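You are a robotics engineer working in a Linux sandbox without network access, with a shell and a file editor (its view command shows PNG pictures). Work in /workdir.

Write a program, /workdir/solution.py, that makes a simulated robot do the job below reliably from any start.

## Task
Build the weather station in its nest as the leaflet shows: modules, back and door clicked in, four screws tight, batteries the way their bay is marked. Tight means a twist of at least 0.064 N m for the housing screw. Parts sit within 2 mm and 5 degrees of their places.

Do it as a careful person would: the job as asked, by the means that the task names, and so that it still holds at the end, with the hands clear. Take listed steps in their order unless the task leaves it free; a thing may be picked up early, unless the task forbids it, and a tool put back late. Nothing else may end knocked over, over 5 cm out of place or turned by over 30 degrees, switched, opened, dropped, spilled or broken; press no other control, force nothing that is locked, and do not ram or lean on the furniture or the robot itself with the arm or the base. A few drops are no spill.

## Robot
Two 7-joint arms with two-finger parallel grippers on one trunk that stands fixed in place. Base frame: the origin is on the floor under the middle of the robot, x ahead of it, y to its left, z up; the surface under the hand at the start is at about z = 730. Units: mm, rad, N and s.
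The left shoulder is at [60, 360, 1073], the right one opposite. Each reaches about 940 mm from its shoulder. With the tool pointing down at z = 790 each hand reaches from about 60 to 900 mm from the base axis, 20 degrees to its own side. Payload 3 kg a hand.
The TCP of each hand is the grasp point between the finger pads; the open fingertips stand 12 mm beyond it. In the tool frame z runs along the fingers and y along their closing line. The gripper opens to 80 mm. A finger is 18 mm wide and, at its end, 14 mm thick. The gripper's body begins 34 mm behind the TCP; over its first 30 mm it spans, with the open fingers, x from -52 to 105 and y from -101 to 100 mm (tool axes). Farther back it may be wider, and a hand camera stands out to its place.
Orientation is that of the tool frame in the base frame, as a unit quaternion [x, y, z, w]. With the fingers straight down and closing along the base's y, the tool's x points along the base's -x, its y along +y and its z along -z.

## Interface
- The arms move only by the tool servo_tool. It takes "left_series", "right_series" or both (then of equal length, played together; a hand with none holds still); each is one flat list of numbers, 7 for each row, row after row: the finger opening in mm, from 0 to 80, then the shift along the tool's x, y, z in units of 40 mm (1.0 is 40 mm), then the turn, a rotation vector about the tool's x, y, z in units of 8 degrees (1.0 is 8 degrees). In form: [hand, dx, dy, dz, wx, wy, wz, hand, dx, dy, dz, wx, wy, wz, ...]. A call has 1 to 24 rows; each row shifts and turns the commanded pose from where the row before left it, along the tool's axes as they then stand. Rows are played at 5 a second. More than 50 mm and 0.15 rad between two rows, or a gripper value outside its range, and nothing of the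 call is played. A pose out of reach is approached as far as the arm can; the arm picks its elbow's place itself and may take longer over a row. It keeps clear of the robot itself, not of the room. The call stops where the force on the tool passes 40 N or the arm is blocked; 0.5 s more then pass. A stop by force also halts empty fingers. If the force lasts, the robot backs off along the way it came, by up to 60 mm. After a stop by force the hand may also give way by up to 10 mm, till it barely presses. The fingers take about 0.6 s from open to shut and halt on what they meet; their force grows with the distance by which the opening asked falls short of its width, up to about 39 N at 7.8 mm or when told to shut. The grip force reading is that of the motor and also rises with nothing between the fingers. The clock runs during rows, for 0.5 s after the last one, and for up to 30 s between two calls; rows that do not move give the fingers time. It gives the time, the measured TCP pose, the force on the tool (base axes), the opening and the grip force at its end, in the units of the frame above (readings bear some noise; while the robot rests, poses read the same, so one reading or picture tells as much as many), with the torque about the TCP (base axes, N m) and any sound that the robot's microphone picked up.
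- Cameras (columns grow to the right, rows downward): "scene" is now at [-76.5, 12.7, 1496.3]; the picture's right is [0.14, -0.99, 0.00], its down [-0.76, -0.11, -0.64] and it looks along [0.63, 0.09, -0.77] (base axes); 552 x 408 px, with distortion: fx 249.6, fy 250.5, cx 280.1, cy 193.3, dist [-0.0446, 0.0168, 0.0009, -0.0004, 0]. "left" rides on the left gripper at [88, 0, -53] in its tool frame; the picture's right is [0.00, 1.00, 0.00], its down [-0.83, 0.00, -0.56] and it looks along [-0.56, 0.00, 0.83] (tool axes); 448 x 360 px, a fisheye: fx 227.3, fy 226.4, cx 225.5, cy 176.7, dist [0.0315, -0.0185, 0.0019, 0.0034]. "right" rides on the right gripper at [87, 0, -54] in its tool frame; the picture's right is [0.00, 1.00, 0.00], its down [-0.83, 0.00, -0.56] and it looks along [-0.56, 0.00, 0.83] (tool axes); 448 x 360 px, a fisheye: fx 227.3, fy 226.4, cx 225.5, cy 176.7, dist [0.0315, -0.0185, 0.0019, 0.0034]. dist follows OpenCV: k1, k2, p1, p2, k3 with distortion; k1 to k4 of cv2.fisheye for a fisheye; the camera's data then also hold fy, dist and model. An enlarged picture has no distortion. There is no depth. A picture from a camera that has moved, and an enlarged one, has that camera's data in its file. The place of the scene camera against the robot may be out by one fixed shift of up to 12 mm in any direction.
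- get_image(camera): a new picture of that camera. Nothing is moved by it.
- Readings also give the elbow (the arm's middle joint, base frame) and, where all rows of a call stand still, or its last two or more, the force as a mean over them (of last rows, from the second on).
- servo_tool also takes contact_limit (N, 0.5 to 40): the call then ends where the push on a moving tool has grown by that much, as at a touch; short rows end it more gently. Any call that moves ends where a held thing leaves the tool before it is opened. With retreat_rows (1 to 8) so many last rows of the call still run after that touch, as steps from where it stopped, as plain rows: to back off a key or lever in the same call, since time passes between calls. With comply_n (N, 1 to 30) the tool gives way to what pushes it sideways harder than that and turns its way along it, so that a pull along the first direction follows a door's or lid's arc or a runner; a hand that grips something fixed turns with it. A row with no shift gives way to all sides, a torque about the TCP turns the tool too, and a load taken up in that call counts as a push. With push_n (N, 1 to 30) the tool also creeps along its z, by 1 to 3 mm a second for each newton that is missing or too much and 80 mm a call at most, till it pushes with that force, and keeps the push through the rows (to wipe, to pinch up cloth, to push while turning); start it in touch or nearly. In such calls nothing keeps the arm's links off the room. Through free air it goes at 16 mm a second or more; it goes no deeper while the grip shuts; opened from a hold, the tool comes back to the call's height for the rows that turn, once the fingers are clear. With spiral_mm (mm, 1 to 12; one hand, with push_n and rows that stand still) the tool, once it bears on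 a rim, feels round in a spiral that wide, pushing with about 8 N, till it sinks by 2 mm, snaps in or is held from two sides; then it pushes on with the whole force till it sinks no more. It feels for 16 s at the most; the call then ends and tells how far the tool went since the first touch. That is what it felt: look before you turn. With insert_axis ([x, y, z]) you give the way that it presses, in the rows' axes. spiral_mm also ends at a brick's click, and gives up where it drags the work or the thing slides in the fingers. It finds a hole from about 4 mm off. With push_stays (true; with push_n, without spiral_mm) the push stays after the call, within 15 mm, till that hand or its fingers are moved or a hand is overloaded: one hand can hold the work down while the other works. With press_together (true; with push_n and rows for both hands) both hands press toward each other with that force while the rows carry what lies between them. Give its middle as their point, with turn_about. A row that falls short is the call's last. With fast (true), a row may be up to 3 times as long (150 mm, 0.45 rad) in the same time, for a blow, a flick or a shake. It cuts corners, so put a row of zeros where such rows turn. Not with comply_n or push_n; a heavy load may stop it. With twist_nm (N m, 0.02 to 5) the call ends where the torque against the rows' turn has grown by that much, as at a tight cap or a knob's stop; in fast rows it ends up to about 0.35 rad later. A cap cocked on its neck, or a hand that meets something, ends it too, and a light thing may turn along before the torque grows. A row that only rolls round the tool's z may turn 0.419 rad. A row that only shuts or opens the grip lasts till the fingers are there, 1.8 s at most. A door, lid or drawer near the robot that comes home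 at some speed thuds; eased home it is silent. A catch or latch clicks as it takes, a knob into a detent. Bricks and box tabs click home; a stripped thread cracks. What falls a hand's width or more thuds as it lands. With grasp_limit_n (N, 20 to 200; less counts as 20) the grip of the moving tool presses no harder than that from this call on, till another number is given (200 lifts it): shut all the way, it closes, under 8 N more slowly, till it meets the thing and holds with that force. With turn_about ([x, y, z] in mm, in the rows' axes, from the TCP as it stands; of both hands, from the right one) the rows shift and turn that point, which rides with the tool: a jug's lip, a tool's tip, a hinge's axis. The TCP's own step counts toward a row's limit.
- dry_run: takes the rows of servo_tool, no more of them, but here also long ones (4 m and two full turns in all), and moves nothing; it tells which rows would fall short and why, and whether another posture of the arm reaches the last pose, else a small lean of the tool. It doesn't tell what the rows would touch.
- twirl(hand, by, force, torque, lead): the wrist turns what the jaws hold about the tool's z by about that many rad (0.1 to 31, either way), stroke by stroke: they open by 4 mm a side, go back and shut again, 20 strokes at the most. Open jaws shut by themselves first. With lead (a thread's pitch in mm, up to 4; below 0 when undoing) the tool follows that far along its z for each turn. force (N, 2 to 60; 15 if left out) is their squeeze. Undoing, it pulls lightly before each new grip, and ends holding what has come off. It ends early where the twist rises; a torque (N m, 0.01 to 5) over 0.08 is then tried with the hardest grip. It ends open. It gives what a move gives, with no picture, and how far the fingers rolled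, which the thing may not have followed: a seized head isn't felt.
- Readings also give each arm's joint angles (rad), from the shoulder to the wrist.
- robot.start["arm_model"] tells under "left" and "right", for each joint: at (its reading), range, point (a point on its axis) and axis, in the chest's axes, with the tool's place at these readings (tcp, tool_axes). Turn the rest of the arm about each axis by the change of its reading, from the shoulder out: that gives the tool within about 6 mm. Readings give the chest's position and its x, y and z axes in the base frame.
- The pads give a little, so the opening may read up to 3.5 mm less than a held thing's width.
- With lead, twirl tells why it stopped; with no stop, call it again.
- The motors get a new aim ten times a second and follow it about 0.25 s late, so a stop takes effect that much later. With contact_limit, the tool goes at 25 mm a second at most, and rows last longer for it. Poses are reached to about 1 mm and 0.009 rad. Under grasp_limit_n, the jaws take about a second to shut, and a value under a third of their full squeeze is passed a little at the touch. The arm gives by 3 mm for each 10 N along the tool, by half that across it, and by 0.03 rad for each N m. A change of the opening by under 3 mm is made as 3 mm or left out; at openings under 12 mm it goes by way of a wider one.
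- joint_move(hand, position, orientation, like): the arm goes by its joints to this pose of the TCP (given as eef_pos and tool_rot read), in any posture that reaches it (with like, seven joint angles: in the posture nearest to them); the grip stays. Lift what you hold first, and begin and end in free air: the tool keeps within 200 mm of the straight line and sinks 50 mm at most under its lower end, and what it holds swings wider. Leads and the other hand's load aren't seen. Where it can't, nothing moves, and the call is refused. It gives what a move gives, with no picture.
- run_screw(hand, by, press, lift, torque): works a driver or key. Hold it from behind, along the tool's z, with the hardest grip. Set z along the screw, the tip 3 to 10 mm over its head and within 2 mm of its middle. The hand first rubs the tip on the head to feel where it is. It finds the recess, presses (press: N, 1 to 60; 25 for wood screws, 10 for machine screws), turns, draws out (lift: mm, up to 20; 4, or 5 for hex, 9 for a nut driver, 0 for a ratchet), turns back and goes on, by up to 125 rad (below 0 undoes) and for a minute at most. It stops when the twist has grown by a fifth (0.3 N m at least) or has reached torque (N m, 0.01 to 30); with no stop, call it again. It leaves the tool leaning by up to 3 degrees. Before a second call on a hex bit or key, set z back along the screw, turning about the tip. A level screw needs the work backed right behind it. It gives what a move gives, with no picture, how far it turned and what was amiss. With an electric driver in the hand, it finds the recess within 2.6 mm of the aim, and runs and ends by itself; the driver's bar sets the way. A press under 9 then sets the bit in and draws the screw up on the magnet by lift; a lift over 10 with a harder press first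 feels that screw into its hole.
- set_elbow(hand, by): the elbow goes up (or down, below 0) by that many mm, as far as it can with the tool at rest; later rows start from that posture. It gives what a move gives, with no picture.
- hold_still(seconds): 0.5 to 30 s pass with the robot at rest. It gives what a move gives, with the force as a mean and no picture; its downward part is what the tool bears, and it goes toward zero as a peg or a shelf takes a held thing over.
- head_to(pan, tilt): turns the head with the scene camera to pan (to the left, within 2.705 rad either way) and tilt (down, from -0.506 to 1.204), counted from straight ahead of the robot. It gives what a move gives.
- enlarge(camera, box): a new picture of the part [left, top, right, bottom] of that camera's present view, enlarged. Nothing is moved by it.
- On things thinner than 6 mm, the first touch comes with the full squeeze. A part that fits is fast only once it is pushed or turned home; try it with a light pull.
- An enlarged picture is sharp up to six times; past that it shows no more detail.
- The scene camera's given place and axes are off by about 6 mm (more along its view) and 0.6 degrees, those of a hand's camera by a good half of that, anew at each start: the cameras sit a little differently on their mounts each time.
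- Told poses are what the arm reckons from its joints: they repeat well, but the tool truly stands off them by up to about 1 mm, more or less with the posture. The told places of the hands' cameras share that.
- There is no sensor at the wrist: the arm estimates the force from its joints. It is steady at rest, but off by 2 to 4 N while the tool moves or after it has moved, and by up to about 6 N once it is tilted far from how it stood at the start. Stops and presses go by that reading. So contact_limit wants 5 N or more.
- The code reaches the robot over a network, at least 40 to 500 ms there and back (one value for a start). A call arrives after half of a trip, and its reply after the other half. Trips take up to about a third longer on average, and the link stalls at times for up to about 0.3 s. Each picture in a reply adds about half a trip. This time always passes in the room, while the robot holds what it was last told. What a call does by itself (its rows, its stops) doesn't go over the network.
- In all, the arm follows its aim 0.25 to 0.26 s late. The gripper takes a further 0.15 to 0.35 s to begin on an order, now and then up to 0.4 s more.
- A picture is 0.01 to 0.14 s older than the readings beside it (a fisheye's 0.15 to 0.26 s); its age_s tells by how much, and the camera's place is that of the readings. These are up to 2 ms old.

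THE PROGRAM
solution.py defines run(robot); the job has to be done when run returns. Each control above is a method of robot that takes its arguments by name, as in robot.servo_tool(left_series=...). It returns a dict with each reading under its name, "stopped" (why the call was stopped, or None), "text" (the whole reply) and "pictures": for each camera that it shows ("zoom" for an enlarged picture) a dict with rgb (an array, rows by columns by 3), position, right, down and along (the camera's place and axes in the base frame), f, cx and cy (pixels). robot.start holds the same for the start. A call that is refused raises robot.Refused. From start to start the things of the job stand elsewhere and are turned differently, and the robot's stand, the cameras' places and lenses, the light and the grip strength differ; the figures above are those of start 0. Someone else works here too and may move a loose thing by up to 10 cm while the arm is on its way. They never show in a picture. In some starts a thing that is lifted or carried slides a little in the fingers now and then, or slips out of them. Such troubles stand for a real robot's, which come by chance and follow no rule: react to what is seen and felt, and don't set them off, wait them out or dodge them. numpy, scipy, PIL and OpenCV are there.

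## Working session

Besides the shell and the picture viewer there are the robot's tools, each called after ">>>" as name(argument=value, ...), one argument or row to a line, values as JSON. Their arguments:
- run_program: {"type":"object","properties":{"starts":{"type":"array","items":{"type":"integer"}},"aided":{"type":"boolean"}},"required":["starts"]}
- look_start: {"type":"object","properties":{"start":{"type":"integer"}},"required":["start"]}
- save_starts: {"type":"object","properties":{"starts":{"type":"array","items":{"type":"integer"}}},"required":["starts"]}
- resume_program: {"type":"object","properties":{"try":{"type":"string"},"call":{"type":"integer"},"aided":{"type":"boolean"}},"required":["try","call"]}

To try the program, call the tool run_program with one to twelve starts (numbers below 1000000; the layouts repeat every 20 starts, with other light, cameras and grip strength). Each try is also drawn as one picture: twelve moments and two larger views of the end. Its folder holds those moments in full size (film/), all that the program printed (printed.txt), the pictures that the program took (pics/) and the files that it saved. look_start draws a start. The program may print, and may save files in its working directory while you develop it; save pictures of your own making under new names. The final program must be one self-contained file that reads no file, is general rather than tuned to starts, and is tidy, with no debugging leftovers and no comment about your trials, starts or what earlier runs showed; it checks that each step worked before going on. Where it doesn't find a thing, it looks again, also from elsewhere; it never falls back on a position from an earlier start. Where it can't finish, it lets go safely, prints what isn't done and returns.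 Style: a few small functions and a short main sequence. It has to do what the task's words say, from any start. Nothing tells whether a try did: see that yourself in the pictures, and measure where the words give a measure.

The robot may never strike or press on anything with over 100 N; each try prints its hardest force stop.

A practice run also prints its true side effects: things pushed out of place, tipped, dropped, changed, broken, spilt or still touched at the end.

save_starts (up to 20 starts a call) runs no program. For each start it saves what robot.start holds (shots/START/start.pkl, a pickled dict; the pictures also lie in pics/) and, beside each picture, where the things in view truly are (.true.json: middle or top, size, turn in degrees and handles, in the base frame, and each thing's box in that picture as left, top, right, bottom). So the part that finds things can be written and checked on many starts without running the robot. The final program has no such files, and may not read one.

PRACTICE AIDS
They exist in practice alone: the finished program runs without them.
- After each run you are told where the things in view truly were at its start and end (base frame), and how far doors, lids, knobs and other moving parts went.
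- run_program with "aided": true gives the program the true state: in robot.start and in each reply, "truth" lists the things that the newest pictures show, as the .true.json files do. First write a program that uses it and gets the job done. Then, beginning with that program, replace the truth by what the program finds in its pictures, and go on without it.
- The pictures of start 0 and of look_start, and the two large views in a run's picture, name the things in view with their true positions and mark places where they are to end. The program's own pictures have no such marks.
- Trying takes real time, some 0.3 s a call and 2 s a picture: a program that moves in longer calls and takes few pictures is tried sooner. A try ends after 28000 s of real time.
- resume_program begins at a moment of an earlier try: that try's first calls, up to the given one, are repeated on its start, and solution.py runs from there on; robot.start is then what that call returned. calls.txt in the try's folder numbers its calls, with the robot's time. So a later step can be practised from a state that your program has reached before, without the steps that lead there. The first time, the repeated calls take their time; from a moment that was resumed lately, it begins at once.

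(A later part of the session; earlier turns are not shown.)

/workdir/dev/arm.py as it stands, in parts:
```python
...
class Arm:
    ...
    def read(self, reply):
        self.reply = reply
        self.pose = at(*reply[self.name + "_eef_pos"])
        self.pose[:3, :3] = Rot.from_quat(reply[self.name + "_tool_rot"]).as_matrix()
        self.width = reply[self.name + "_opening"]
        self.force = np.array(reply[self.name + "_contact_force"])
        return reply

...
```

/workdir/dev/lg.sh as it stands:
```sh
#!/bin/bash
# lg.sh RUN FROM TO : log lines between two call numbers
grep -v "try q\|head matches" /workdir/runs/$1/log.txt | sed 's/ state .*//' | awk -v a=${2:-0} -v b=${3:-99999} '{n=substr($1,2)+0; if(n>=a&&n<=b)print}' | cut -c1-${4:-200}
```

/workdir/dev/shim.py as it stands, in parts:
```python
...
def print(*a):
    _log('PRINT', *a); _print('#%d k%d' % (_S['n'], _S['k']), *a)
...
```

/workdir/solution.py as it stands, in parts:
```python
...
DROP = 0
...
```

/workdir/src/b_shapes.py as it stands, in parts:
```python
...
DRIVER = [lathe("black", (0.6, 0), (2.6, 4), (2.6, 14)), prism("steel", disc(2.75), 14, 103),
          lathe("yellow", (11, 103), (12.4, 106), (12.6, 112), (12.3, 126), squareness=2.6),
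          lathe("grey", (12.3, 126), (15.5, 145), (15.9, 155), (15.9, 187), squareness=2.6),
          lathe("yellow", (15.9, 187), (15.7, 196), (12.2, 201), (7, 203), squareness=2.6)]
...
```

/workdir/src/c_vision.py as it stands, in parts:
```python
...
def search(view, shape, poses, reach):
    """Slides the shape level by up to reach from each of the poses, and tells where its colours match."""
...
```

```bash
cd /workdir && for r in 704 709 710 717 722 728 705; do echo == $r; cat runs/072_start$r/printed.txt | cut -c1-170 | head -14; done
```

```text
== 704
#936 k10 Trying again: the fingers have no room at the screw.
#961 k10 Trying again: the fingers have no room at the screw.
#1742 k15 Trying again: the station is not back in its place.
#1821 k15 The weather station is built.
#1822 k15 real 2877 s, cpu 196 s, sim 2793 s
== 709
#275 k2 Trying again: the right hand was stopped: stopped in row 2 (right hand): the held thing left the tool; the commanded pose is now the measured one.
#649 k7 Trying again: the back has slid in the fingers.
#682 k7 Trying again: the back is not fast in its seat.
#799 k8 Trying again: the fingers have no room at the screw.
#830 k8 Trying again: the fingers have no room at the screw.
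#857 k8 Trying again: the fingers have no room at the screw.
#882 k8 Trying again: the fingers have no room at the screw.
#910 k8 Trying again: the fingers have no room at the screw.
#1395 k12 Trying again: the right hand was stopped: stopped in row 4 (right hand): the held thing left the tool; the commanded pose is now the measured one.
#1643 k13 Trying again: the right hand was stopped: stopped in row 4 (right hand): the held thing left the tool; the commanded pose is now the measured one.
#1839 k15 The weather station is built.
#1840 k15 real 2977 s, cpu 247 s, sim 2862 s
== 710
#1108 k12 Trying again: the right hand was stopped: stopped in row 4 (right hand): the held thing left the tool; the commanded pose is now the measured one.
#1268 k12 Trying again: the screwdriver has slid in the fingers.
#1366 k12 Trying again: the screwdriver has slid in the fingers.
#1457 k12 Trying again: the station is not where it was.
#1757 k14 Trying again: the right hand was stopped: stopped in row 2 (right hand): the held thing left the tool; the commanded pose is now the measured one.
#1786 k14 Trying again: the fingers have no room at the battery door.
#1812 k14 Trying again: the fingers have no room at the battery door.
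#1838 k14 Trying again: the fingers have no room at the battery door.
#1865 k14 Trying again: the fingers have no room at the battery door.
#1910 k14 Trying again: the fingers have no room at the battery door.
#1936 k14 Trying again: the fingers have no room at the battery door.
#1963 k14 Trying again: the fingers have no room at the battery door.
#2007 k14 Trying again: the fingers have no room at the battery door.
#2031 k14 Trying again: the fingers have no room at the battery door.
== 717
#668 k8 Trying again: the screw is no longer where it was.
#699 k8 Trying again: the left hand was stopped: stopped in row 2 (left hand): the held thing left the tool; the commanded pose is now the measured one.
#1173 k12 Trying again: the right hand was stopped: stopped in row 5 (right hand): the held thing left the tool; the commanded pose is now the measured one.
#1662 k12 Trying again: the right hand was stopped: stopped in row 3 (right hand): the force on the tool passed its limit at 40 N (the readings are from after the stop); 
#2079 k12 dev cap
#2079 k12 real 4240 s, cpu 888 s, sim 5003 s
== 722
#134 k0 Trying again: the left hand was stopped: stopped in row 4 (left hand): the held thing left the tool; the commanded pose is now the measured one.
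#1211 k11 Trying again: the fingers have no room at the screw.
#1703 k15 The weather station is built.
#1704 k15 real 2816 s, cpu 206 s, sim 2690 s
== 728
#1501 k12 Trying again: the fingers have no room at the battery.
#1656 k12 Trying again: the battery can't be brought to lie well.
#1961 k15 The weather station is built.
#1962 k15 real 3006 s, cpu 266 s, sim 2921 s
== 705
#499 k5 Trying again: the radio module was not gripped.
#976 k9 Trying again: the right hand was stopped: stopped in row 5 (right hand): the held thing left the tool; the commanded pose is now the measured one.
#997 k9 Trying again: the fingers have no room at the screw.
#2010 k15 The weather station is built.
#2011 k15 real 3348 s, cpu 303 s, sim 3324 s
```

```bash
cd /workdir && cat dev/turned.py; ls runs/072_start736 | grep -v "^f[0-9]"; python3 dev/turned.py 2>&1 | tail -40
```

```text
import glob,re,collections
for f in sorted(glob.glob('runs/0[5-7]*/log.txt')):
    out=[]
    for l in open(f):
        if 'run_screw' in l:
            m=re.search(r'turned: (-?[\d.]+)',l)
            out.append((m[1] if m else '?')+('T' if 'twist has grown' in l else ('x' if 'stopped' in l else '')))
    if out: print(f.split('/')[1],' '.join(out))
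calls.txt
film
film.png
keep.pkl
log.txt
pics
printed.txt
solution.py
065_start515 8.814T 9.425T 6.423T 0.0x 6.231T
065_start516 9.18T 8.657T 9.18T 9.355T
065_start519 6.685T 9.18T 8.552T 9.076T
065_start521 6.423T 2.461x 0.0x 3.334 0.349T 9.18T 9.355T
065_start524 9.442T 9.268T 3.176 0.0T 9.931T
065_start526 0.0x 0.716 1.187T 9.442T 9.355T 8.203T
070_start600 0.0T 10.647T 6.824T 9.617T
070_start601 0.0x 6.423T 9.268T 9.18T 6.423T
070_start603 9.25T 6.685T 8.744T 7.156T
070_start604 0.0x 3.595T 9.18T 4.677T 9.076T
070_start605 4.677T 9.268T 8.255T 8.133T
070_start606 6.248T 2.286 1.676T 6.423T 7.871T
070_start607 8.831T 8.186T 9.529T 14.975 7.592T
070_start609 9.18T 9.268T 9.18T 8.395T
070_start610 6.248T 8.36T 8.482T 0.716 0.367 0.0T
070_start613 9.18T 9.18T 1.588x 7.575T 8.36T
070_start617 9.006T 8.657T 8.919T 7.278T
070_start618 6.178 5.986T 10.036T 9.18T 7.714 0.087T
071_start700 6.423T 6.423T 9.058T 8.622T
071_start702 9.355T 8.57T 6.824T 8.936T
071_start703 9.425T 6.685 0.07T 8.744T 8.657T
071_start708 8.814T 8.639T 8.482T 6.021T
071_start711 9.006T 6.248T 0.0x 5.917T 9.076T
071_start712 9.233T 8.674T 8.936T 9.582T
071_start713 8.57T 9.18T 9.425T 8.779T
071_start714 9.268T 6.248T 9.076T 8.203T
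071_start715 9.023T 9.442T 9.18T 6.248T
071_start718 8.011T 8.674T 9.18T 8.57T
071_start719 9.268T 9.268T 9.617T 9.18T
072_start701 8.465T 8.273x 6.44T 9.721T 0.0x 6.423T
072_start704 8.168T 9.163T 9.006T 9.093T
072_start705 2.461 1.414T 8.919T 7.959T 8.901T
072_start706 9.268T 9.338T 9.18T 7.679T
072_start707 9.355T 6.667T 2.304x 0.367T 9.18T
072_start709 8.482T 7.33T 9.338T 8.727T
072_start710 8.814T 8.273T 0.0x 14.975 0.0x 3.107x 7.732x 0.873T 7.226x 0.0x 1.763T
072_start722 9.285 5.882T 8.57T 8.954T 7.208T
072_start728 9.093T 9.966T 9.18T 6.51T
072_start735 9.006T 8.866T 8.57T 9.32T
072_start736 8.657T 0.0x 3.246T 8.221T 8.744T
```

```bash
cd /workdir && for r in runs/07[12]*; do a=$(grep -A1 "check_load DOOR" $r/log.txt | tail -1 | grep -o "yaw[-0-9.]* tilt.*"); b=$(grep "check_seated KEYS" $r/log.txt | tail -1 | grep -o "TRUE.*"); c=$(grep -A1 "check_load PRESSURE" $r/log.txt | tail -1 | grep -o "yaw[-0-9.]* tilt.*"); d=$(grep "identify.*KEYS" $r/log.txt | head -1 | grep -o "] yaw[-0-9.]* tilt.*"); e=$(grep "identify.*PRESSURE" $r/log.txt | head -1 | grep -o "] yaw[-0-9.]* tilt.*"); f=$(grep "identify.*DOOR" $r/log.txt | head -1 | grep -o "] yaw[-0-9.]* tilt.*"); echo "$r door $f -> $a | keys $d -> $b | pressure $e -> $c"; done; cat shots/0/pics/000_scene.true.json 2>/dev/null | head -c 2500; ls shots | head -30
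```

```text
runs/071_start700 door ] yaw-90.0 tilt0 -> yaw-75.0 tilt1 | keys ] yaw24.0 tilt0 -> TRUE d=[0.8 0.2 0.4] yaw90.0 tilt0 | pressure ] yaw35.0 tilt0 -> yaw-16.0 tilt0
runs/071_start702 door ] yaw-90.0 tilt0 -> yaw-74.0 tilt0 | keys ] yaw-80.0 tilt0 -> TRUE d=[-0.4 -0.3  0.8] yaw-90.0 tilt0 | pressure ] yaw-179.0 tilt90 -> yaw165.0 tilt1
runs/071_start703 door ] yaw-90.0 tilt0 -> yaw-105.0 tilt1 | keys ] yaw-157.0 tilt0 -> TRUE d=[ 0.2 -0.4  0.1] yaw-90.0 tilt0 | pressure ] yaw-33.0 tilt0 -> yaw75.0 tilt1
runs/071_start708 door ] yaw-90.0 tilt0 -> yaw-106.0 tilt1 | keys ] yaw-76.0 tilt0 -> TRUE d=[-0.3 -0.8  0.4] yaw90.0 tilt0 | pressure ] yaw100.0 tilt90 -> yaw74.0 tilt3
runs/071_start711 door ] yaw-90.0 tilt0 -> yaw-75.0 tilt1 | keys ] yaw-128.0 tilt0 -> TRUE d=[ 1.1 -0.3  1. ] yaw-89.0 tilt0 | pressure ] yaw-27.0 tilt0 -> yaw15.0 tilt1
runs/071_start712 door ] yaw-90.0 tilt0 -> yaw-75.0 tilt1 | keys ] yaw80.0 tilt0 -> TRUE d=[-0.4 -0.2  0.4] yaw90.0 tilt0 | pressure ] yaw-27.0 tilt0 -> yaw75.0 tilt1
runs/071_start713 door ] yaw-90.0 tilt0 -> yaw-75.0 tilt0 | keys ] yaw135.0 tilt0 -> TRUE d=[0.1 0.  0.7] yaw90.0 tilt0 | pressure ] yaw173.0 tilt0 -> yaw-165.0 tilt1
runs/071_start714 door ] yaw-90.0 tilt0 -> yaw-75.0 tilt1 | keys ] yaw-90.0 tilt0 -> TRUE d=[0.9 0.3 0.5] yaw-90.0 tilt0 | pressure ] yaw-116.0 tilt0 -> yaw-105.0 tilt1
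runs/071_start715 door ] yaw-90.0 tilt0 -> yaw-106.0 tilt0 | keys ] yaw171.0 tilt0 -> TRUE d=[0.3 0.8 0.9] yaw-90.0 tilt0 | pressure ] yaw-148.0 tilt0 -> yaw-105.0 tilt0
runs/071_start716 door  ->  | keys ] yaw-90.0 tilt0 -> TRUE d=[-0.4 -0.   0.9] yaw-90.0 tilt0 | pressure  -> 
runs/071_start718 door ] yaw-90.0 tilt0 -> yaw-74.0 tilt1 | keys ] yaw-90.0 tilt0 -> TRUE d=[ 0.4 -1.1  1. ] yaw-90.0 tilt0 | pressure ] yaw115.0 tilt0 -> yaw165.0 tilt1
runs/071_start719 door ] yaw-90.0 tilt0 -> yaw-108.0 tilt2 | keys ] yaw-148.0 tilt0 -> TRUE d=[ 0.6 -0.2  0.8] yaw-90.0 tilt0 | pressure ] yaw159.0 tilt0 -> yaw-105.0 tilt0
runs/072_start701 door ] yaw-90.0 tilt0 -> yaw-75.0 tilt1 | keys ] yaw-90.0 tilt0 -> TRUE d=[0.6 0.7 0.4] yaw-89.0 tilt0 | pressure ] yaw163.0 tilt90 -> yaw-75.0 tilt2
runs/072_start704 door ] yaw-90.0 tilt0 -> yaw-105.0 tilt2 | keys ] yaw-179.0 tilt0 -> TRUE d=[ 0.  -0.5  0.5] yaw-90.0 tilt0 | pressure ] yaw37.0 tilt0 -> yaw-15.0 tilt1
runs/072_start705 door ] yaw-90.0 tilt0 -> yaw-105.0 tilt1 | keys ] yaw-90.0 tilt0 -> TRUE d=[-0.7 -0.1  0.3] yaw-89.0 tilt0 | pressure ] yaw-70.0 tilt0 -> yaw-105.0 tilt1
runs/072_start706 door ] yaw-90.0 tilt0 -> yaw-104.0 tilt1 | keys ] yaw-32.0 tilt0 -> TRUE d=[-0.8 -0.1  1.2] yaw90.0 tilt0 | pressure ] yaw147.0 tilt0 -> yaw-105.0 tilt1
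runs/072_start707 door ] yaw-90.0 tilt0 -> yaw-74.0 tilt0 | keys ] yaw-90.0 tilt0 -> TRUE d=[-0.3 -0.1  0.6] yaw-90.0 tilt0 | pressure ] yaw145.0 tilt0 -> yaw-105.0 tilt1
runs/072_start709 door ] yaw-90.0 tilt0 -> yaw-106.0 tilt1 | keys ] yaw-90.0 tilt0 -> TRUE d=[-0.  -0.7  1.2] yaw-90.0 tilt0 | pressure ] yaw-157.0 tilt0 -> yaw-105.0 tilt1
runs/072_start710 door ] yaw-90.0 tilt0 -> yaw-91.0 tilt2 | keys ] yaw-67.0 tilt0 -> TRUE d=[-0.1  0.6  0.6] yaw-90.0 tilt0 | pressure ] yaw-56.0 tilt0 -> yaw-16.0 tilt1
runs/072_start717 door  ->  | keys ] yaw-126.0 tilt0 -> TRUE d=[-0.4 -0.2  0.7] yaw-91.0 tilt0 | pressure ] yaw-121.0 tilt0 -> yaw-76.0 tilt1
runs/072_start722 door ] yaw-90.0 tilt0 -> yaw-75.0 tilt1 | keys ] yaw-80.0 tilt0 -> TRUE d=[-0.6 -0.4  1. ] yaw-90.0 tilt0 | pressure ] yaw-179.0 tilt90 -> yaw165.0 tilt1
runs/072_start728 door ] yaw-90.0 tilt0 -> yaw-105.0 tilt1 | keys ] yaw-76.0 tilt0 -> TRUE d=[-0.3 -0.5  1.5] yaw-90.0 tilt0 | pressure ] yaw100.0 tilt90 -> yaw75.0 tilt2
runs/072_start735 door ] yaw-90.0 tilt0 -> yaw-105.0 tilt0 | keys ] yaw171.0 tilt0 -> TRUE d=[ 0.3 -0.2  0.5] yaw-90.0 tilt0 | pressure ] yaw-148.0 tilt0 -> yaw-105.0 tilt0
runs/072_start736 door ] yaw-90.0 tilt0 -> yaw76.0 tilt1 | keys ] yaw-90.0 tilt0 -> TRUE d=[0.2 0.6 0.7] yaw-90.0 tilt0 | pressure ] yaw-39.0 tilt0 -> yaw75.0 tilt1
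{"time_s": 0.0, "things": [{"name": "display glass", "centre": [466.0, 350.0, 747.0], "size": [154.0, 50.0, 3.0], "yaw": -90.0, "tilt": 0, "foot_top_z": [746.0, 749.0], "box": [192, 198, 234, 211]}, {"name": "backlight panel", "centre": [550.0, 350.0, 747.0], "size": [154.0, 50.0, 3.0], "yaw": -90.0, "tilt": 0, "foot_top_z": [746.0, 749.0], "box": [199, 182, 239, 195]}, {"name": "speaker", "centre": [563.0, -278.0, 745.0], "size": [26.0, 26.0, 14.0], "yaw": -109.0, "tilt": 0, "foot_top_z": [738.0, 751.0], "box": [374, 200, 381, 206]}, {"name": "main board", "centre": [668.0, -195.0, 752.0], "size": [146.0, 55.0, 12.0], "yaw": -90.0, "tilt": 0, "foot_top_z": [746.0, 758.0], "box": [337, 173, 373, 187]}, {"name": "key block", "centre": [606.0, -220.0, 749.0], "size": [12.0, 40.0, 21.0], "yaw": 24.0, "tilt": 0, "foot_top_z": [738.0, 759.0], "box": [356, 189, 367, 196]}, {"name": "radio module", "centre": [673.0, -63.0, 745.0], "size": [18.0, 30.0, 14.0], "yaw": -158.0, "tilt": 0, "foot_top_z": [738.0, 752.0], "box": [319, 174, 327, 179]}, {"name": "pressure module", "centre": [626.0, -79.0, 744.0], "size": [14.0, 14.0, 12.0], "yaw": 35.0, "tilt": 0, "foot_top_z": [738.0, 750.0]}, {"name": "station back housing", "centre": [668.0, 355.0, 750.0], "size": [235.0, 85.0, 24.0], "yaw": -90.0, "tilt": 0, "foot_top_z": [738.0, 762.0], "box": [197, 158, 253, 178]}, {"name": "housing screw", "centre": [461.0, -21.0, 741.0], "size": [7.0, 7.0, 16.0], "yaw": 53.0, "tilt": 80, "foot_top_z": [736.0, 746.0]}, {"name": "housing screw", "centre": [472.0, 28.0, 741.0], "size": [7.0, 7.0, 16.0], "yaw": 149.0, "tilt": 80, "foot_top_z": [736.0, 746.0]}, {"name": "housing screw", "centre": [484.0, -34.0, 741.0], "size": [7.0, 7.0, 16.0], "yaw": 178.0, "tilt": 80, "foot_top_z": [736.0, 746.0]}, {"name":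 "battery door", "centre": [483.0, -160.0, 749.0], "size": [59.0, 38.0, 6.0], "yaw": -90.0, "tilt": 0, "foot_top_z": [746.0, 751.0], "box": [339, 211, 356, 221]}, {"name": "black and copper battery", "centre": [477.0, -90.0, 745.0], "size": [50.0, 14.0, 14.0], "yaw": 123.0, "tilt": 0, "foot_top_z": [738.0, 752.0], "box": [322, 211, 335, 219]}, {"name": "black and copper battery", "centre": [619.0, -320.0, 745.0], "size": [50.0, 14.0, 14.0], "yaw": 78.0, "tilt": 0, "foot_top_z": [738.0, 752.0], "box": [380, 190, 394, 196]}, {"name": "screw rack", "centre": [468.0, 150.0, 743.0], "size": [24.0, 128.0, 11.0], "yaw": 0.0, "tilt": 0, "foot_top_z": [738.0, 749.0], "box": [247, 205, 281, 210
1
10
11
12
13
14
15
16
17
18
19
2
3
4
5
501
504
506
510
6
7
8
9
```

```bash
cd /workdir && dev/lg.sh 072_start717 1140 1200 230 | grep -v "hand matches"; echo; dev/lg.sh 072_start710 1075 1215 230 | grep -v "hand matches"; echo;  dev/lg.sh 072_start709 1375 1460 230 | grep -v "hand matches"
```

```text
#1144 1873s   identify left DRIVER s0.00 q0.71 [466.6 -60.7 743.9] lean[-86.9   0.6] yaw-170.2 TRUE d=[-0.7  0.7 -3.7] yaw-90.0 tilt0
#1144 1873s   identify left DRIVER s0.26 q0.71 [466.6 -60.7 743.9] lean[-86.9   0.6] yaw-170.5 TRUE d=[-0.7  0.7 -3.7] yaw-90.0 tilt0
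#1144 1873s  TAKE screwdriver pass right pitch 0 placer left twist 1 stretch 513 open 39 cost 0.6 crowd 0.00
#1154 1893s   fit take DRIVER q0.79 moved [ 0.1 -0.  -0.1] [0.6 0.3 0.1] [466.9 -60.6 742.7] lean[-86.4   0.5] yaw-170.1 TRUE d=[-0.5  0.7 -3.8] yaw-90.0 tilt0
#1169 1912s   lower right left -0.1 err [ 0.1  0.5 -0.1] [ 0.2 -0.1 -0. ] [465.5  65.6 750.9] lean[ 0.2 -0.1] yaw90 F [-0.1, -2.1, -0.2]
#1170 1914s   gripped right screwdriver pass w 27.7 slip [0.1 0.  0. ] [-0.  -0.4  0. ]
#1172 1915s   fit check_load DRIVER q0.91 moved [-0.1  0.2 -0.1] [-0.   1.1  0. ]
#1172 1915s     slip [0.2 0.2 0.4] [-0.   0.6  0. ] w 27.7 TRUE d=[-0.2  0.8 -4.5] yaw-90.0 tilt5
#1173 1917s     servo_tool right  [506.7, 66.1, 930.5] F [-0.9, -1.9, -1.7] T [0.11, -0.04, -0.12] stopped in row 5 (right hand): the held thing left the tool; the commanded pose is now the measured one
#1173 1917s PRINT Trying again: the right hand was stopped: stopped in row 5 (right hand): the held thing left the tool; the commanded pose is now the measured one.
#1174 1918s     servo_tool right  [506.7, 66.0, 930.5] F [-0.8, -1.8, -1.6] T [0.12, -0.06, -0.12] heard: thud
#1186 1944s   identify left DRIVER s0.10 q0.09 [552.2 202.4 751.8] lean[80.  15.8] yaw14.2 
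#1194 1961s   identify left DRIVER s0.08 q0.09 [555.5 214.5 757.3] lean[83.3  8.7] yaw5.4 

#1082 1887s   identify right DRIVER s0.00 q0.63 [ 466.9 -260.1  742.4] lean[-86.4   0.5] yaw-166.6 TRUE d=[-0.5  1.2 -4.2] yaw-90.0 tilt0
#1082 1887s   identify right DRIVER s0.33 q0.63 [ 466.7 -260.2  743.3] lean[-86.7   0.6] yaw-167.0 TRUE d=[-0.6  1.1 -3.9] yaw-90.0 tilt0
#1082 1887s  TAKE screwdriver pass right pitch 0 placer left twist 16 stretch 393 open 39 cost 0.7 crowd 0.00
#1091 1902s   fit take DRIVER q0.69 moved [ 0.   0.1 -0.2] [ 0.2 -1.1 -0.1] [ 466.9 -260.   741.9] lean[-86.2   0.5] yaw-167.7 TRUE d=[-0.5  1.2 -4.4] yaw-90.0 tilt0
#1106 1923s   lower right left -0.3 err [ 0.4  0.  -0.3] [-0.1  0.2  0.2] [ 465.4 -134.2  750.2] lean[-0.1  0.2] yaw91 F [-1.4, 0.0, 0.0]
#1107 1924s   gripped right screwdriver pass w 27.8 slip [ 0.   0.  -0.1] [-0.  -0.5  0. ]
#1108 1926s     servo_tool right  [465.8, -134.9, 808.3] F [0.6, 0.2, -0.1] T [0.07, 0.03, 0.12] stopped in row 4 (right hand): the held thing left the tool; the commanded pose is now the measured one
#1108 1926s PRINT Trying again: the right hand was stopped: stopped in row 4 (right hand): the held thing left the tool; the commanded pose is now the measured one.
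#1112 1935s     joint_move right  [379.9, -520.6, 951.1] F [-0.5, 0.5, -0.1] T [-0.23, -0.23, 0.3] 
#1122 1953s   identify right DRIVER s0.00 q0.08 [ 462.6 -262.3  797.9] lean[-84.1  -4.2] yaw-177.5 TRUE d=[-12.4  -7.4  55.1] yaw-87.0 tilt0
#1122 1953s   identify right DRIVER s0.30 q0.60 [ 474.5 -253.8  742.7] lean[-86.3  -4.6] yaw-164.9 TRUE d=[-0.9  1.4 -4. ] yaw-87.0 tilt0
#1122 1953s  TAKE screwdriver pass right pitch 0 placer left twist 19 stretch 396 open 39 cost 0.7 crowd 0.00
#1131 1978s   fit take DRIVER q0.67 moved [-0.1 -0.1  0.1] [ 0.2 -0.8 -0.1] [ 474.2 -253.8  742.5] lean[-86.2  -4.5] yaw-165.8 TRUE d=[-1.   1.3 -3.9] yaw-87.0 tilt0
#1146 1999s   lower right left -0.5 err [-0.5  0.  -0.5] [-0.  -0.  -0.2] [ 464.9 -128.3  750.4] lean[0. 0.] yaw93 F [-2.3, 0.2, 0.6]
#1147 2000s   gripped right screwdriver pass w 27.4 slip [ 0.2  0.  -0.3] [-0.  -0.1  0. ]
#1149 2002s   fit check_load DRIVER q0.76 moved [-0.4 -0.4  0.6] [-0.   0.1 -0.2]
#1149 2002s     slip [-0.1 -0.3  0.3] [-0.   0.  -0.2] w 27.4 TRUE d=[ 0.5  1.5 -4.1] yaw-86.0 tilt11
#1160 2024s   lower left left 0.3 err [0.1 0.1 0.3] [0.4 0.1 0.2] [518.5 -14.7 978.7] lean[3.9 0.2] yaw-90 F [1.0, -0.8, 0.6]
#1161 2026s   gripped left screwdriver fit w 31.4 slip [-0.3  0.   0.3] [-0.  -0.4  0. ]
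#1166 2038s     joint_move right  [379.7, -520.5, 951.6] F [-0.1, 1.3, 0.0] T [-0.23, -0.04, 0.18] 
#1169 2040s   fit check_load DRIVER q0.63 moved [-0.7  0.7 -1.6] [-0.6  0.1 -0. ]
#1169 2040s     slip [-1.2  0.  -1.3] [-0.6 -0.3 -0. ] w 31.4 TRUE d=[-1.3  4.2  1.7] yaw-67.0 tilt86
#1173 2047s   fit locate BACK q0.83 moved [ 1.1 -0.3 -0.9] [ 0.1  0.1 -0.1] [619.1 -75.3 754.8] lean[0.2 0. ] yaw-0.4 TRUE d=[ 0.1  0.7 -1.2] yaw-90.0 tilt0
#1175 2050s   lower left left -0.3 err [-0.4 -0.2 -0.3] [ 0.1 -0.1  0.1] [ 587.6 -170.4  962.4] lean[ 0.1 -0.1] yaw-63 F [0.0, -1.6, -0.5]
#1176 2100s     run_screw left  [589.0, -170.9, 956.2] F [1.5, -0.7, 0.8] T [0.01, 0.21, 0.14] turned: 8.814 | stopped: the twist has grown
#1176 2100s   DROVE [-28. -96.] aside 0 0 tip in tool axes [ 0.2 -0.1 -0.7] the twist has grown true [591.0, -171.0, 777.0]
#1180 2104s   fit check_load DRIVER q0.62 moved [-0.8  0.6 -1.3] [-0.5  0.3 -0. ]
#1180 2104s     slip [-1.4  0.1 -1.1] [-0.5 -0.1 -0. ] w 31.4 TRUE d=[-0.9  3.2  1. ] yaw-65.0 tilt86
#1184 2110s   fit locate BACK q0.73 moved [-0.8  1.   0.7] [-0.1  0.  -0.2] [618.4 -74.3 755.5] lean[0.1 0. ] yaw-0.6 TRUE d=[-0.6  0.7 -0.5] yaw-90.0 tilt0
#1186 2113s   lower left left 0.2 err [ 0.6 -1.   0.2] [ 0.1  0.1 -0.1] [ 643.9 -170.8  963.9] lean[0.1 0.1] yaw-63 F [0.8, 0.0, 0.4]
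#1187 2173s     run_screw left  [646.2, -170.7, 960.3] F [-0.1, -1.3, 2.0] T [0.11, -0.17, 0.0] turned: 8.273 | stopped: the twist has grown
#1187 2173s   DROVE [ 28. -96.] aside 0 0 tip in tool axes [-1.9  0.3 -3.8] the twist has grown true [646.0, -171.0, 777.0]
#1191 2179s   fit check_load DRIVER q0.71 moved [ 3.5  0.3 -4.7] [-0.  -0.4 -0. ]
#1191 2179s     slip [ 3.5  0.3 -4.5] [-0.  -0.8 -0. ] w 31.4 TRUE d=[-4.6  6.5  8.6] yaw-56.0 tilt86
#1195 2186s   fit locate BACK q0.64 moved [ 0.1 -0.  -1.1] [0.  0.  0.3] [618.4 -74.3 754.4] lean[0.2 0.1] yaw-0.3 TRUE d=[-0.6  0.7 -1.6] yaw-90.0 tilt0
#1197 2189s   lower left left -0.6 err [ 0.1  0.  -0.6] [ 0.1  0.5 -0.1] [601.6  30.5 959.2] lean[0.1 0.5] yaw-50 F [2.0, -1.0, 1.6]
#1198 2252s     run_screw left  [606.2, 24.6, 958.9] F [0.8, 0.2, -0.2] T [-0.1, 0.0, 0.11] turned: 0.0 | stopped: the bit has found no recess
#1198 2252s   DROVE [-18. 106.] aside 0 0 tip in tool axes [-4.5  6.1 -6.5] the bit has found no recess true [601.0, 31.0, 777.0]
#1201 2256s   fit check_load DRIVER q0.67 moved [-0.3  0.  -0. ] [-0.5 -1.8  0. ]
#1201 2256s     slip [ 1.3 -0.5  0.3] [-0.5 -2.2  0. ] w 31.4 TRUE d=[-5.8  2.5  3.5] yaw-25.0 tilt85
#1205 2262s   fit locate BACK q0.68 moved [-0.4  0.3  0.5] [0.1 0.1 0.3] [618.  -74.  754.9] lean[0.3 0.2] yaw0.0 TRUE d=[-0.   1.  -1.1] yaw-90.0 tilt0
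#1207 2265s   lower left left 1.0 err [-0.4  0.1  1. ] [-0.  -0.1 -0. ] [594.7  33.1 966.2] lean[-0.  -0.1] yaw-25 F [3.9, 0.1, -0.1]
#1208 2320s     run_screw left  [608.8, 35.7, 964.9] F [-0.5, 0.6, -1.2] T [-0.08, -0.11, 0.08] turned: 14.975
#1208 2320s   DROVE [-18. 106.] aside 0 25 tip in tool axes [-1.5  9.1 -6.9] None true [600.0, 31.0, 777.0]
#1211 2323s   fit check_load DRIVER q0.74 moved [0.4 0.3 1.9] [-0.7 -1.5  0.1]
#1211 2323s     slip [ 1.6 -0.5  2.2] [-0.7 -1.9  0.1] w 31.4 TRUE d=[-5.7  3.2  5.9] yaw-23.0 tilt85
#1215 2329s   fit locate BACK q0.67 moved [ 0.1 -0.2  0.6] [0.1 0.1 0.1] [618.  -74.2 755.5] lean[0.4 0.4] yaw0.1 TRUE d=[ 0.1  0.7 -0.5] yaw-90.0 tilt0

#1378 2042s   fit take DRIVER q0.77 moved [ 0.1  0.1 -0.5] [0.5 0.2 0.2] [ 417. -261.  743.] lean[-86.5   0.4] yaw-170.0 TRUE d=[-0.5  0.3 -3.7] yaw-90.0 tilt0
#1393 2059s   lower right left -0.4 err [-0.3  0.1 -0.4] [ 0.1  0.4 -0. ] [ 415.2 -135.1  750.6] lean[0.1 0.4] yaw90 F [0.3, -1.0, 0.2]
#1394 2060s   gripped right screwdriver pass w 27.5 slip [-0.   0.  -0.2] [-0.   0.1  0. ]
#1395 2062s     servo_tool right  [416.0, -134.8, 807.1] F [-0.5, -0.9, -1.3] T [-0.02, -0.16, 0.18] stopped in row 4 (right hand): the held thing left the tool; the commanded pose is now the measured one
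#1395 2062s PRINT Trying again: the right hand was stopped: stopped in row 4 (right hand): the held thing left the tool; the commanded pose is now the measured one.
#1408 2084s   identify right DRIVER s0.00 q0.01 [ 406.5 -253.   835.9] lean[-101.4   11.8] yaw-177.8 TRUE d=[ 6.  -6.4 61.6] yaw-90.0 tilt22
#1408 2084s   identify right DRIVER s0.39 q0.73 [ 414.  -249.   744.9] lean[-87.1  -1. ] yaw171.2 TRUE d=[ 0.9  0.3 -2.9] yaw-90.0 tilt22
#1408 2084s  TAKE screwdriver pass right pitch 0 placer left twist 11 stretch 357 open 39 cost 0.7 crowd 0.00
#1417 2100s   fit take DRIVER q0.78 moved [ 0.2  0.1 -0.4] [ 0.5 -0.9  0.1] [ 414.4 -248.9  743.5] lean[-86.6  -1.2] yaw170.5 TRUE d=[ 1.   0.5 -3.4] yaw-90.0 tilt22
#1432 2118s   lower right left 0.3 err [ 0.5 -0.2  0.3] [-0.1 -0.1 -0.2] [ 415.4 -123.2  751.6] lean[-0.1 -0.1] yaw90 F [0.3, -0.5, 0.7]
#1433 2119s   gripped right screwdriver pass w 27.2 slip [-0.3  0.   0.3] [-0.  -0.1 -0. ]
#1435 2120s   fit check_load DRIVER q0.89 moved [-0.1 -0.3 -0.2] [ 0.   0.5 -0.2]
#1435 2120s     slip [-0.3 -0.2  0.3] [ 0.   0.4 -0.2] w 27.2 TRUE d=[-0.7  1.2 -3.9] yaw-90.0 tilt12
#1446 2139s   lower left left 0.1 err [-0.7  0.5  0.1] [-0.   0.1 -0.2] [467.2 -14.8 978.5] lean[3.9 0.3] yaw-90 F [-1.0, 1.9, 1.0]
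#1447 2140s   gripped left screwdriver fit w 31.4 slip [-0.7  0.   0.3] [ 0.  -0.3  0. ]
#1452 2153s     joint_move right  [381.9, -519.9, 950.5] F [0.5, -1.0, 1.1] T [0.12, -0.06, 0.17] 
#1455 2155s   fit check_load DRIVER q0.75 moved [ 0.5  0.4 -0.6] [-0.4  0.8  0. ]
#1455 2155s     slip [-1.1 -0.1 -0.4] [-0.4  0.5  0. ] w 31.4 TRUE d=[-0.9  2.8  1.1] yaw-73.0 tilt87
#1459 2159s   fit locate BACK q0.79 moved [ 0.6 -0.5 -0.4] [ 0.1  0.1 -0.2] [568.7 -77.  755.6] lean[ 0.1 -0.1] yaw-0.8 TRUE d=[ 0.7 -0.9 -0.4] yaw-91.0 tilt0
```

```bash
cd /workdir && grep -h "held thing left" runs/0[5-7]*/log.txt | grep servo_tool | grep -v injected | wc -l; for f in runs/0[3-7]*/log.txt; do awk -v f=$f '/gripped/{g=$0} /servo_tool.*held thing left/{split(g,a," "); print substr(f,6,13), a[1],a[2],a[4],a[5],a[6],a[7],"|",$1,$2,$5,$6,$7,$18,$19}' $f; done | grep -v -E "^(064|065|070|063)" | tail -70
```

```text
50
044_start0/lo #81 120s left display glass fit | #160 216s [567.4, 84.2, 772.7] the tool's
051_start204/ #434 514s left radio module fit | #450 544s [549.8, 19.4, 868.6] 13 (left
051_start213/ #447 540s right radio module fit | #448 541s [518.6, -296.9, 811.7] the held
052_start203/ #922 1452s right screw fit w | #959 1502s [553.8, 48.3, 828.2] the held
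052_start217/ #127 188s left display glass fit | #130 192s [590.4, 206.9, 805.5] the held
052_start219/ #1046 1770s right screw pass w | #1055 1787s [451.4, 5.6, 984.1] at 44
052_start219/ #1511 3458s right screwdriver pass w | #1512 3459s [479.7, -129.3, 808.8] at 44
053_start203/ #358 522s right screw pass w | #359 523s [527.5, -106.3, 807.5] row 4
053_start203/ #800 1165s right screwdriver pass w | #801 1166s [466.0, -134.9, 807.0] far: 1,
053_start203/ #979 1860s right screwdriver pass w | #984 1872s [468.0, -134.2, 813.7] | stops
053_start207/ #702 1226s left screw shift w | #705 1229s [547.8, -33.2, 805.0] row 3
053_start219/ #738 1077s right screwdriver pass w | #741 1080s [472.2, -77.0, 930.1] row 5
057_start301/ #128 163s left display glass fit | #131 166s [587.0, 165.7, 805.3] row 6
057_start310/ #128 173s left display glass fit | #129 174s [516.4, 195.8, 806.3] row 4
058_start322/ #1300 1776s right screw fit w | #1301 1777s [516.0, -175.1, 802.8] row 2
058_start331/ #208 248s left backlight fit w | #209 250s [599.3, 345.9, 805.5] row 4
058_start331/ #1328 2092s right screwdriver pass w | #1334 2108s [467.1, 15.7, 808.5] row 15
059_start342/ #133 162s left display glass fit | #136 166s [512.0, 50.7, 806.6] row 9
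059_start342/ #177 225s left display glass fit | #178 226s [509.7, 95.9, 824.9] row 2
059_start342/ #383 478s left backlight fit w | #384 479s [499.6, 295.4, 806.2] row 4
059_start342/ #832 1075s left pressure module pass | #833 1076s [525.0, -161.7, 807.5] far: 1,
059_start346/ #269 300s right speaker fit w | #272 303s [619.3, -119.6, 813.6] row 7
059_start346/ #860 1201s Trying again: the speaker | #864 1209s [519.4, 373.3, 898.2] | stopped
059_start349/ #207 294s left backlight fit w | #210 298s [567.9, -64.4, 806.1] row 9
059_start349/ #433 618s right main board fit | #436 622s [615.5, -181.8, 807.7] row 6
059_start349/ #1377 2193s left screwdriver fit w | #1427 2455s [476.7, 483.0, 970.5] row 13
059_start351/ #207 270s left backlight fit w | #208 271s [599.7, 345.9, 805.4] row 4
059_start351/ #1396 2474s right battery fit w | #1397 2475s [699.2, -306.0, 810.0] far: 1,
059_start351/ #1447 2544s right battery fit w | #1448 2545s [624.8, -303.3, 810.3] far: 1,
060_start346/ #457 504s right radio module shift | #460 507s [668.9, -176.7, 813.8] row 7
060_start349/ #1634 2792s right battery door fit | #1637 2797s [567.3, -6.9, 809.1] row 10
060_start400/ #592 743s left back fit w | #593 744s [667.6, 365.4, 815.1] row 4
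060_start401/ #1734 2588s right battery door shift | #1737 2592s [592.8, -149.6, 805.9] row 11
068_start521/ #201 301s right battery fit w | #204 307s [608.7, 142.5, 814.0] row 17
072_start705/ #970 1407s right screw fit w | #976 1420s [648.9, -107.4, 869.5] | stopped
072_start709/ #269 335s right speaker fit w | #275 342s [567.7, -170.5, 785.0] row 2
072_start709/ #1394 2060s right screwdriver pass w | #1395 2062s [416.0, -134.8, 807.1] row 4
072_start709/ #1640 2592s right battery fit w | #1643 2594s [470.8, -319.6, 812.2] row 4
072_start710/ #1107 1924s right screwdriver pass w | #1108 1926s [465.8, -134.9, 808.3] row 4
072_start710/ #1756 3511s right battery door shift | #1757 3512s [533.1, -310.9, 795.4] row 2
072_start717/ #694 1034s left screw shift w | #699 1042s [616.3, -75.7, 761.7] row 2
072_start717/ #1170 1914s right screwdriver pass w | #1173 1917s [506.7, 66.1, 930.5] row 5
072_start722/ #133 178s left display glass fit | #134 180s [415.8, 296.0, 805.2] row 4
072_start736/ #1608 2376s right battery door shift | #1609 2377s [517.6, -224.2, 785.7] row 2
```

```bash
cd /workdir && python3 - <<'E'
import glob,re
for f in sorted(glob.glob('runs/0[5-7]*/log.txt')):
    L=open(f).read().split('\n'); g=''; st=None
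    for i,l in enumerate(L):
        if 'calibrate' in l and st is None:
            m=re.findall(r'\[([^\]]*)\] lean',l); st=m[0].split()[:2] if m else None
        if 'gripped' in l and 'PRINT' not in l: g=l
        if ('INJECTED DROP screwdriver' in l) or ('servo_tool' in l and 'held thing left' in l and 'screwdriver' in g and 'injected' not in l):
            nxt=None
            for k in L[i+1:]:
                m=re.search(r'identify \w+ DRIVER s[\d.]+ q([\d.]+) \[([^\]]*)\] lean\[([^\]]*)\]',k)
                if m and float(m[1])>.33: nxt=(k.split()[0],m[2],m[3]); break
            print(f[5:18],st,g.split()[3:6:2],l.split()[0],re.search(r'\[[^\]]*\]',l)[0],'INJ' if 'INJECTED' in l else '', '->',nxt)
E
```

```text
052_start219/ ['618.1', '-25.8'] ['right', 'pass'] #1512 [479.7, -129.3, 808.8]  -> ('#1523', ' 456.1 -250.8  744.4', '-85.1  14.9')
053_start203/ ['618.4', '-74.8'] ['right', 'pass'] #801 [466.0, -134.9, 807.0]  -> ('#812', ' 465.  -250.3  743.7', '-86.7  -2.2')
053_start203/ ['618.4', '-74.8'] ['right', 'pass'] #984 [468.0, -134.2, 813.7]  -> ('#995', ' 473.8 -246.8  744.9', '-86.6   4.9')
053_start219/ ['618.1', '-25.8'] ['right', 'pass'] #741 [472.2, -77.0, 930.1]  -> ('#752', ' 484.8 -143.5  743.6', '-85.2 -16.8')
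058_start331/ ['617.7', '75.'] ['right', 'pass'] #1334 [467.1, 15.7, 808.5]  -> None
059_start349/ ['568.6', '-74.3'] ['left', 'fit'] #1427 [476.7, 483.0, 970.5]  -> None
060_start348/ ['667.9', '-74.8'] ['right', 'pass'] #1144 [568.6, -134.2, 929.9] INJ -> ('#1156', ' 528.8 -259.8  743.5', '-86.    6.1')
060_start348/ ['667.9', '-74.8'] ['right', 'fit'] #1315 [608.3, 71.5, 988.3] INJ -> ('#1327', '625.6  61.1 741.8', '-85.6   1.6')
060_start348/ ['667.9', '-74.8'] ['left', 'fit'] #1522 [583.2, 27.8, 969.8] INJ -> ('#1534', '636.7   7.6 757.3', ' 79.9 -43.5')
060_start400/ ['568.4', '75.4'] ['left', 'fit'] #1324 [648.2, -54.2, 989.5] INJ -> ('#1336', '591.1 -45.7 748.8', '45.9 75.6')
060_start400/ ['568.4', '75.4'] ['right', 'pass'] #1446 [468.3, 15.8, 808.0] INJ -> None
060_start401/ ['618.3', '74.6'] ['right', 'pass'] #1363 [517.3, 13.3, 929.3] INJ -> ('#1374', ' 506.5 -107.8  743.6', '-85.6 -12.8')
060_start401/ ['618.3', '74.6'] ['right', 'pass'] #1462 [517.3, 1.2, 924.8] INJ -> ('#1473', '513.7 -36.3 741.5', '-81.   -3.8')
060_start405/ ['667.6', '-75.2'] ['right', 'fit'] #1734 [578.5, -96.9, 971.5] INJ -> ('#1782', '568.3   4.2 751.6', '-86.4   8.9')
060_start405/ ['667.6', '-75.2'] ['left', 'pass'] #1856 [568.9, -68.6, 923.8] INJ -> ('#1869', '673.8 -57.4 793.7', ' 44.5 -92.8')
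060_start411/ ['618.', '75.6'] ['right', 'pass'] #1462 [516.8, 14.4, 844.6] INJ -> ('#2350', '641.   70.2 774.7', '-83.4  -2.3')
060_start413/ ['568.1', '125.3'] ['right', 'pass'] #1272 [470.5, 51.7, 921.5] INJ -> ('#1284', '472.5 -46.5 743.6', '-84.5 -18.1')
060_start414/ ['567.8', '25.'] ['left', 'fit'] #1136 [539.9, -69.6, 971.4] INJ -> ('#1148', '547.  -68.2 788.6', '-71.3 -72.2')
072_start709/ ['568.', '-75.1'] ['right', 'pass'] #1395 [416.0, -134.8, 807.1]  -> ('#1408', ' 414.  -249.   744.9', '-87.1  -1. ')
072_start710/ ['617.8', '-74.4'] ['right', 'pass'] #1108 [465.8, -134.9, 808.3]  -> ('#1122', ' 474.5 -253.8  742.7', '-86.3  -4.6')
072_start717/ ['617.9', '125.1'] ['right', 'pass'] #1173 [506.7, 66.1, 930.5]  -> None
```

```bash
cd /workdir && dev/lg.sh 072_start710 1215 1560 200 | grep -E "run_screw|DROVE|PRINT|slip|locate" | cut -c1-190
```

```text
#1215 2329s   fit locate BACK q0.67 moved [ 0.1 -0.2  0.6] [0.1 0.1 0.1] [618.  -74.2 755.5] lean[0.4 0.4] yaw0.1 TRUE d=[ 0.1  0.7 -0.5] yaw-90.0 tilt0
#1218 2380s     run_screw left  [606.4, 25.4, 971.6] F [-0.3, -0.4, 5.8] T [0.05, 0.12, 0.07] turned: 0.0 | stopped: the bit has found no recess
#1218 2380s   DROVE [-18. 106.] aside 0 25 tip in tool axes [ -2.   -1.7 -10.9] the bit has found no recess true [600.0, 31.0, 777.0]
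#1222 2384s     slip [4.2 0.8 0.5] [-1.3 -4.8  0.2] w 31.1 TRUE d=[-2.3  9.1 10.2] yaw-61.0 tilt82
#1226 2390s   fit locate BACK q0.63 moved [-0.3 -0.3 -1. ] [-0.   0.1 -0.3] [617.8 -74.5 754.4] lean[0.4 0.5] yaw-0.1 TRUE d=[-0.1  0.5 -1.6] yaw-90.0 tilt0
#1230 2432s     run_screw left  [593.2, 39.2, 965.9] F [-0.3, -0.9, 2.2] T [0.01, 0.03, 0.16] turned: 3.107 | stopped: the bit has left its recess
#1230 2432s   DROVE [-18. 106.] aside -1.5 -20 tip in tool axes [11.1 -8.4 -8. ] the bit has left its recess true [601.0, 31.0, 777.0]
#1234 2438s     slip [0.3 0.4 8.4] [ 0.6 -0.1  0. ] w 31.1 TRUE d=[-2.3  3.3  2.7] yaw-60.0 tilt88
#1239 2446s   fit locate BACK q0.54 moved [ 0.5 -0.1 -0.5] [ 0. -0. -0.] [618.2 -74.6 754. ] lean[0.5 0.4] yaw-0.1 TRUE d=[-0.7  0.4 -2. ] yaw-90.0 tilt0
#1242 2503s     run_screw left  [603.4, 27.1, 970.4] F [0.2, -0.3, -2.2] T [0.04, -0.06, -0.06] turned: 7.732 | stopped: it turns freely and follows no thread
#1242 2503s   DROVE [-18. 106.] aside 1.5 0 tip in tool axes [-8.8 -2.6 -4.9] it turns freely and follows no thread true [601.0, 31.0, 777.0]
#1246 2510s     slip [0.8 0.1 4.7] [ 0.3 -0.9  0. ] w 31.1 TRUE d=[-1.2  5.7  6.1] yaw-76.0 tilt86
#1250 2517s   fit locate BACK q0.60 moved [-0.4  0.7  1.2] [ 0.1  0.1 -0.3] [617.8 -73.8 755.1] lean[0.6 0.6] yaw-0.4 TRUE d=[-1.   1.1 -0.9] yaw-90.0 tilt0
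#1253 2550s     run_screw left  [603.8, 26.5, 967.0] F [-0.4, -0.5, -0.1] T [-0.02, -0.08, 0.1] turned: 0.873 | stopped: the twist has grown
#1253 2550s   DROVE [-18. 106.] aside 0 -20 tip in tool axes [-1.1  0.2 -3.7] the twist has grown true [602.0, 31.0, 777.0]
#1256 2553s     slip [0.4 0.3 6.8] [ 0.5 -0.5 -0. ] w 31.1 TRUE d=[-3.2  3.8  4.2] yaw-57.0 tilt86
#1260 2560s   fit locate BACK q0.68 moved [ 0.2 -0.7 -0.2] [-0.   0.   0.1] [618.  -74.5 755. ] lean[0.5 0.6] yaw-0.4 TRUE d=[-0.9  0.4 -1. ] yaw-90.0 tilt0
#1263 2600s     run_screw left  [626.9, 36.3, 967.4] F [-0.1, -1.0, 2.5] T [0.13, -0.11, 0.0] turned: 7.226 | stopped: the bit has left its recess
#1263 2600s   DROVE [ 18. 106.] aside 0 0 tip in tool axes [11.9 -2.6 -2.3] the bit has left its recess true [638.0, 30.0, 777.0]
#1268 2608s     slip [-1.5  0.1 18. ] [-0.1  2.7 -0. ] w 24.4 TRUE d=[-1.8  1.1 -0. ] yaw-46.0 tilt89
#1268 2608s PRINT Trying again: the screwdriver has slid in the fingers.
#1272 2615s     slip [-1.3  0.2 17.8] [-0.2  2.6  0. ] w 24.4 TRUE d=[-2.6  1.8  0.3] yaw-29.0 tilt89
#1285 2639s   gripped right screwdriver pass w 27.4 slip [ 0.1  0.  -0.5] [-0.  -0.1  0. ]
#1334 2722s   gripped right screwdriver pass w 27.4 slip [0.4 0.  0.4] [-0.  -0.9  0. ]
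#1336 2724s     slip [-0.1 -0.2  0. ] [-0.  -0.8  0.5] w 27.4 TRUE d=[-0.6  2.3 -5. ] yaw-89.0 tilt11
#1348 2748s   gripped left screwdriver fit w 31.4 slip [-0.5  0.   0.3] [-0.   0.2  0. ]
#1355 2760s     slip [ 0.2 -0.2 -1.5] [-0.5 -0.9 -0. ] w 31.4 TRUE d=[-3.1  3.9  3. ] yaw-52.0 tilt86
#1359 2767s   fit locate BACK q0.69 moved [ 0.1  0.2 -0.4] [-0.   0.   0.1] [618.1 -74.3 754.6] lean[0.5 0.6] yaw-0.3 TRUE d=[-0.8  0.6 -1.4] yaw-90.0 tilt0
#1362 2824s     run_screw left  [636.9, 31.2, 961.8] F [0.2, 0.6, 5.4] T [-0.11, 0.14, 0.16] turned: 0.0 | stopped: the bit has found no recess
#1362 2824s   DROVE [ 18. 106.] aside 0 0 tip in tool axes [-0.5  1.  -5.6] the bit has found no recess true [637.0, 31.0, 777.0]
#1366 2828s     slip [ 0.9 -0.6 -2.2] [-1.6 -6.4 -0.2] w 31.4 TRUE d=[-7.3  3.5  7. ] yaw-19.0 tilt81
#1366 2828s PRINT Trying again: the screwdriver has slid in the fingers.
#1369 2834s     slip [ 2.9 -0.7 -2.2] [-1.8 -8.6 -0.2] w 31.4 TRUE d=[-5.5  3.3  6.8] yaw-24.0 tilt81
#1382 2858s   gripped right screwdriver pass w 30.0 slip [-0.2  0.  -0. ] [-0.   0.2  0. ]
#1430 2939s   gripped right screwdriver pass w 27.4 slip [ 0.1  0.  -0.3] [-0.  -0.2  0. ]
#1432 2941s     slip [-0.3 -0.3  0.2] [-0.  -0.2 -0.1] w 27.4 TRUE d=[-0.6  2.3 -5. ] yaw-92.0 tilt10
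#1444 2965s   gripped left screwdriver fit w 31.4 slip [0.6 0.  0.2] [-0. -0.  0.]
#1451 2978s     slip [ 0.   0.1 -0.4] [ 0.4 -0.  -0. ] w 31.4 TRUE d=[-2.7  3.4  1.2] yaw-61.0 tilt86
#1455 2984s   fit locate BACK q0.00 moved [0. 0. 0.] [-0. -0.  0.] [618.1 -74.3 754.6] lean[0.5 0.6] yaw-0.3 TRUE d=[29.2  6.6 -1.4] yaw-75.0 tilt0
#1457 2990s PRINT Trying again: the station is not where it was.
#1460 2993s     slip [ 0.3 -0.  -1.1] [ 0.2 -0.5  0. ] w 31.4 TRUE d=[-3.   2.8  2.3] yaw-38.0 tilt86
#1472 3015s   gripped right screwdriver pass w 27.8 slip [-0.4  0.  -0.5] [-0.   0.2 -0. ]
#1520 3094s   gripped right screwdriver pass w 27.4 slip [0.1 0.  0.8] [-0.  -0.3  0. ]
#1522 3096s     slip [-0.3 -0.3  1. ] [-0.  -0.5  0.2] w 27.4 TRUE d=[ 0.3  1.7 -4.3] yaw-90.0 tilt10
#1534 3119s   gripped left screwdriver fit w 31.4 slip [0.1 0.  0.6] [ 0.  -0.4  0. ]
#1541 3132s     slip [ 0.4 -0.1 -1.1] [-0.6 -1.1  0. ] w 31.4 TRUE d=[-2.6  4.   1.4] yaw-59.0 tilt85
#1545 3139s   fit locate BACK q0.60 moved [-9.8  1.2  0.7] [ 0.1 -0.1 -1. ] [588.9 -79.6 755.3] lean[0.6 0.5] yaw14.7 TRUE d=[-0.   1.4 -0.7] yaw-75.0 tilt0
#1548 3182s     run_screw left  [581.8, 26.3, 959.4] F [1.1, 0.2, 1.4] T [-0.19, 0.0, 0.14] turned: 1.763 | stopped: the twist has grown
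#1548 3182s   DROVE [ 18. 106.] aside 0 0 tip in tool axes [-0.3  1.5 -1.7] the twist has grown true [580.0, 26.0, 777.0]
#1552 3188s     slip [ 1.1 -0.   0.1] [-0.5 -2.2 -0. ] w 31.4 TRUE d=[-3.8  1.7  2.3] yaw-33.0 tilt86
```

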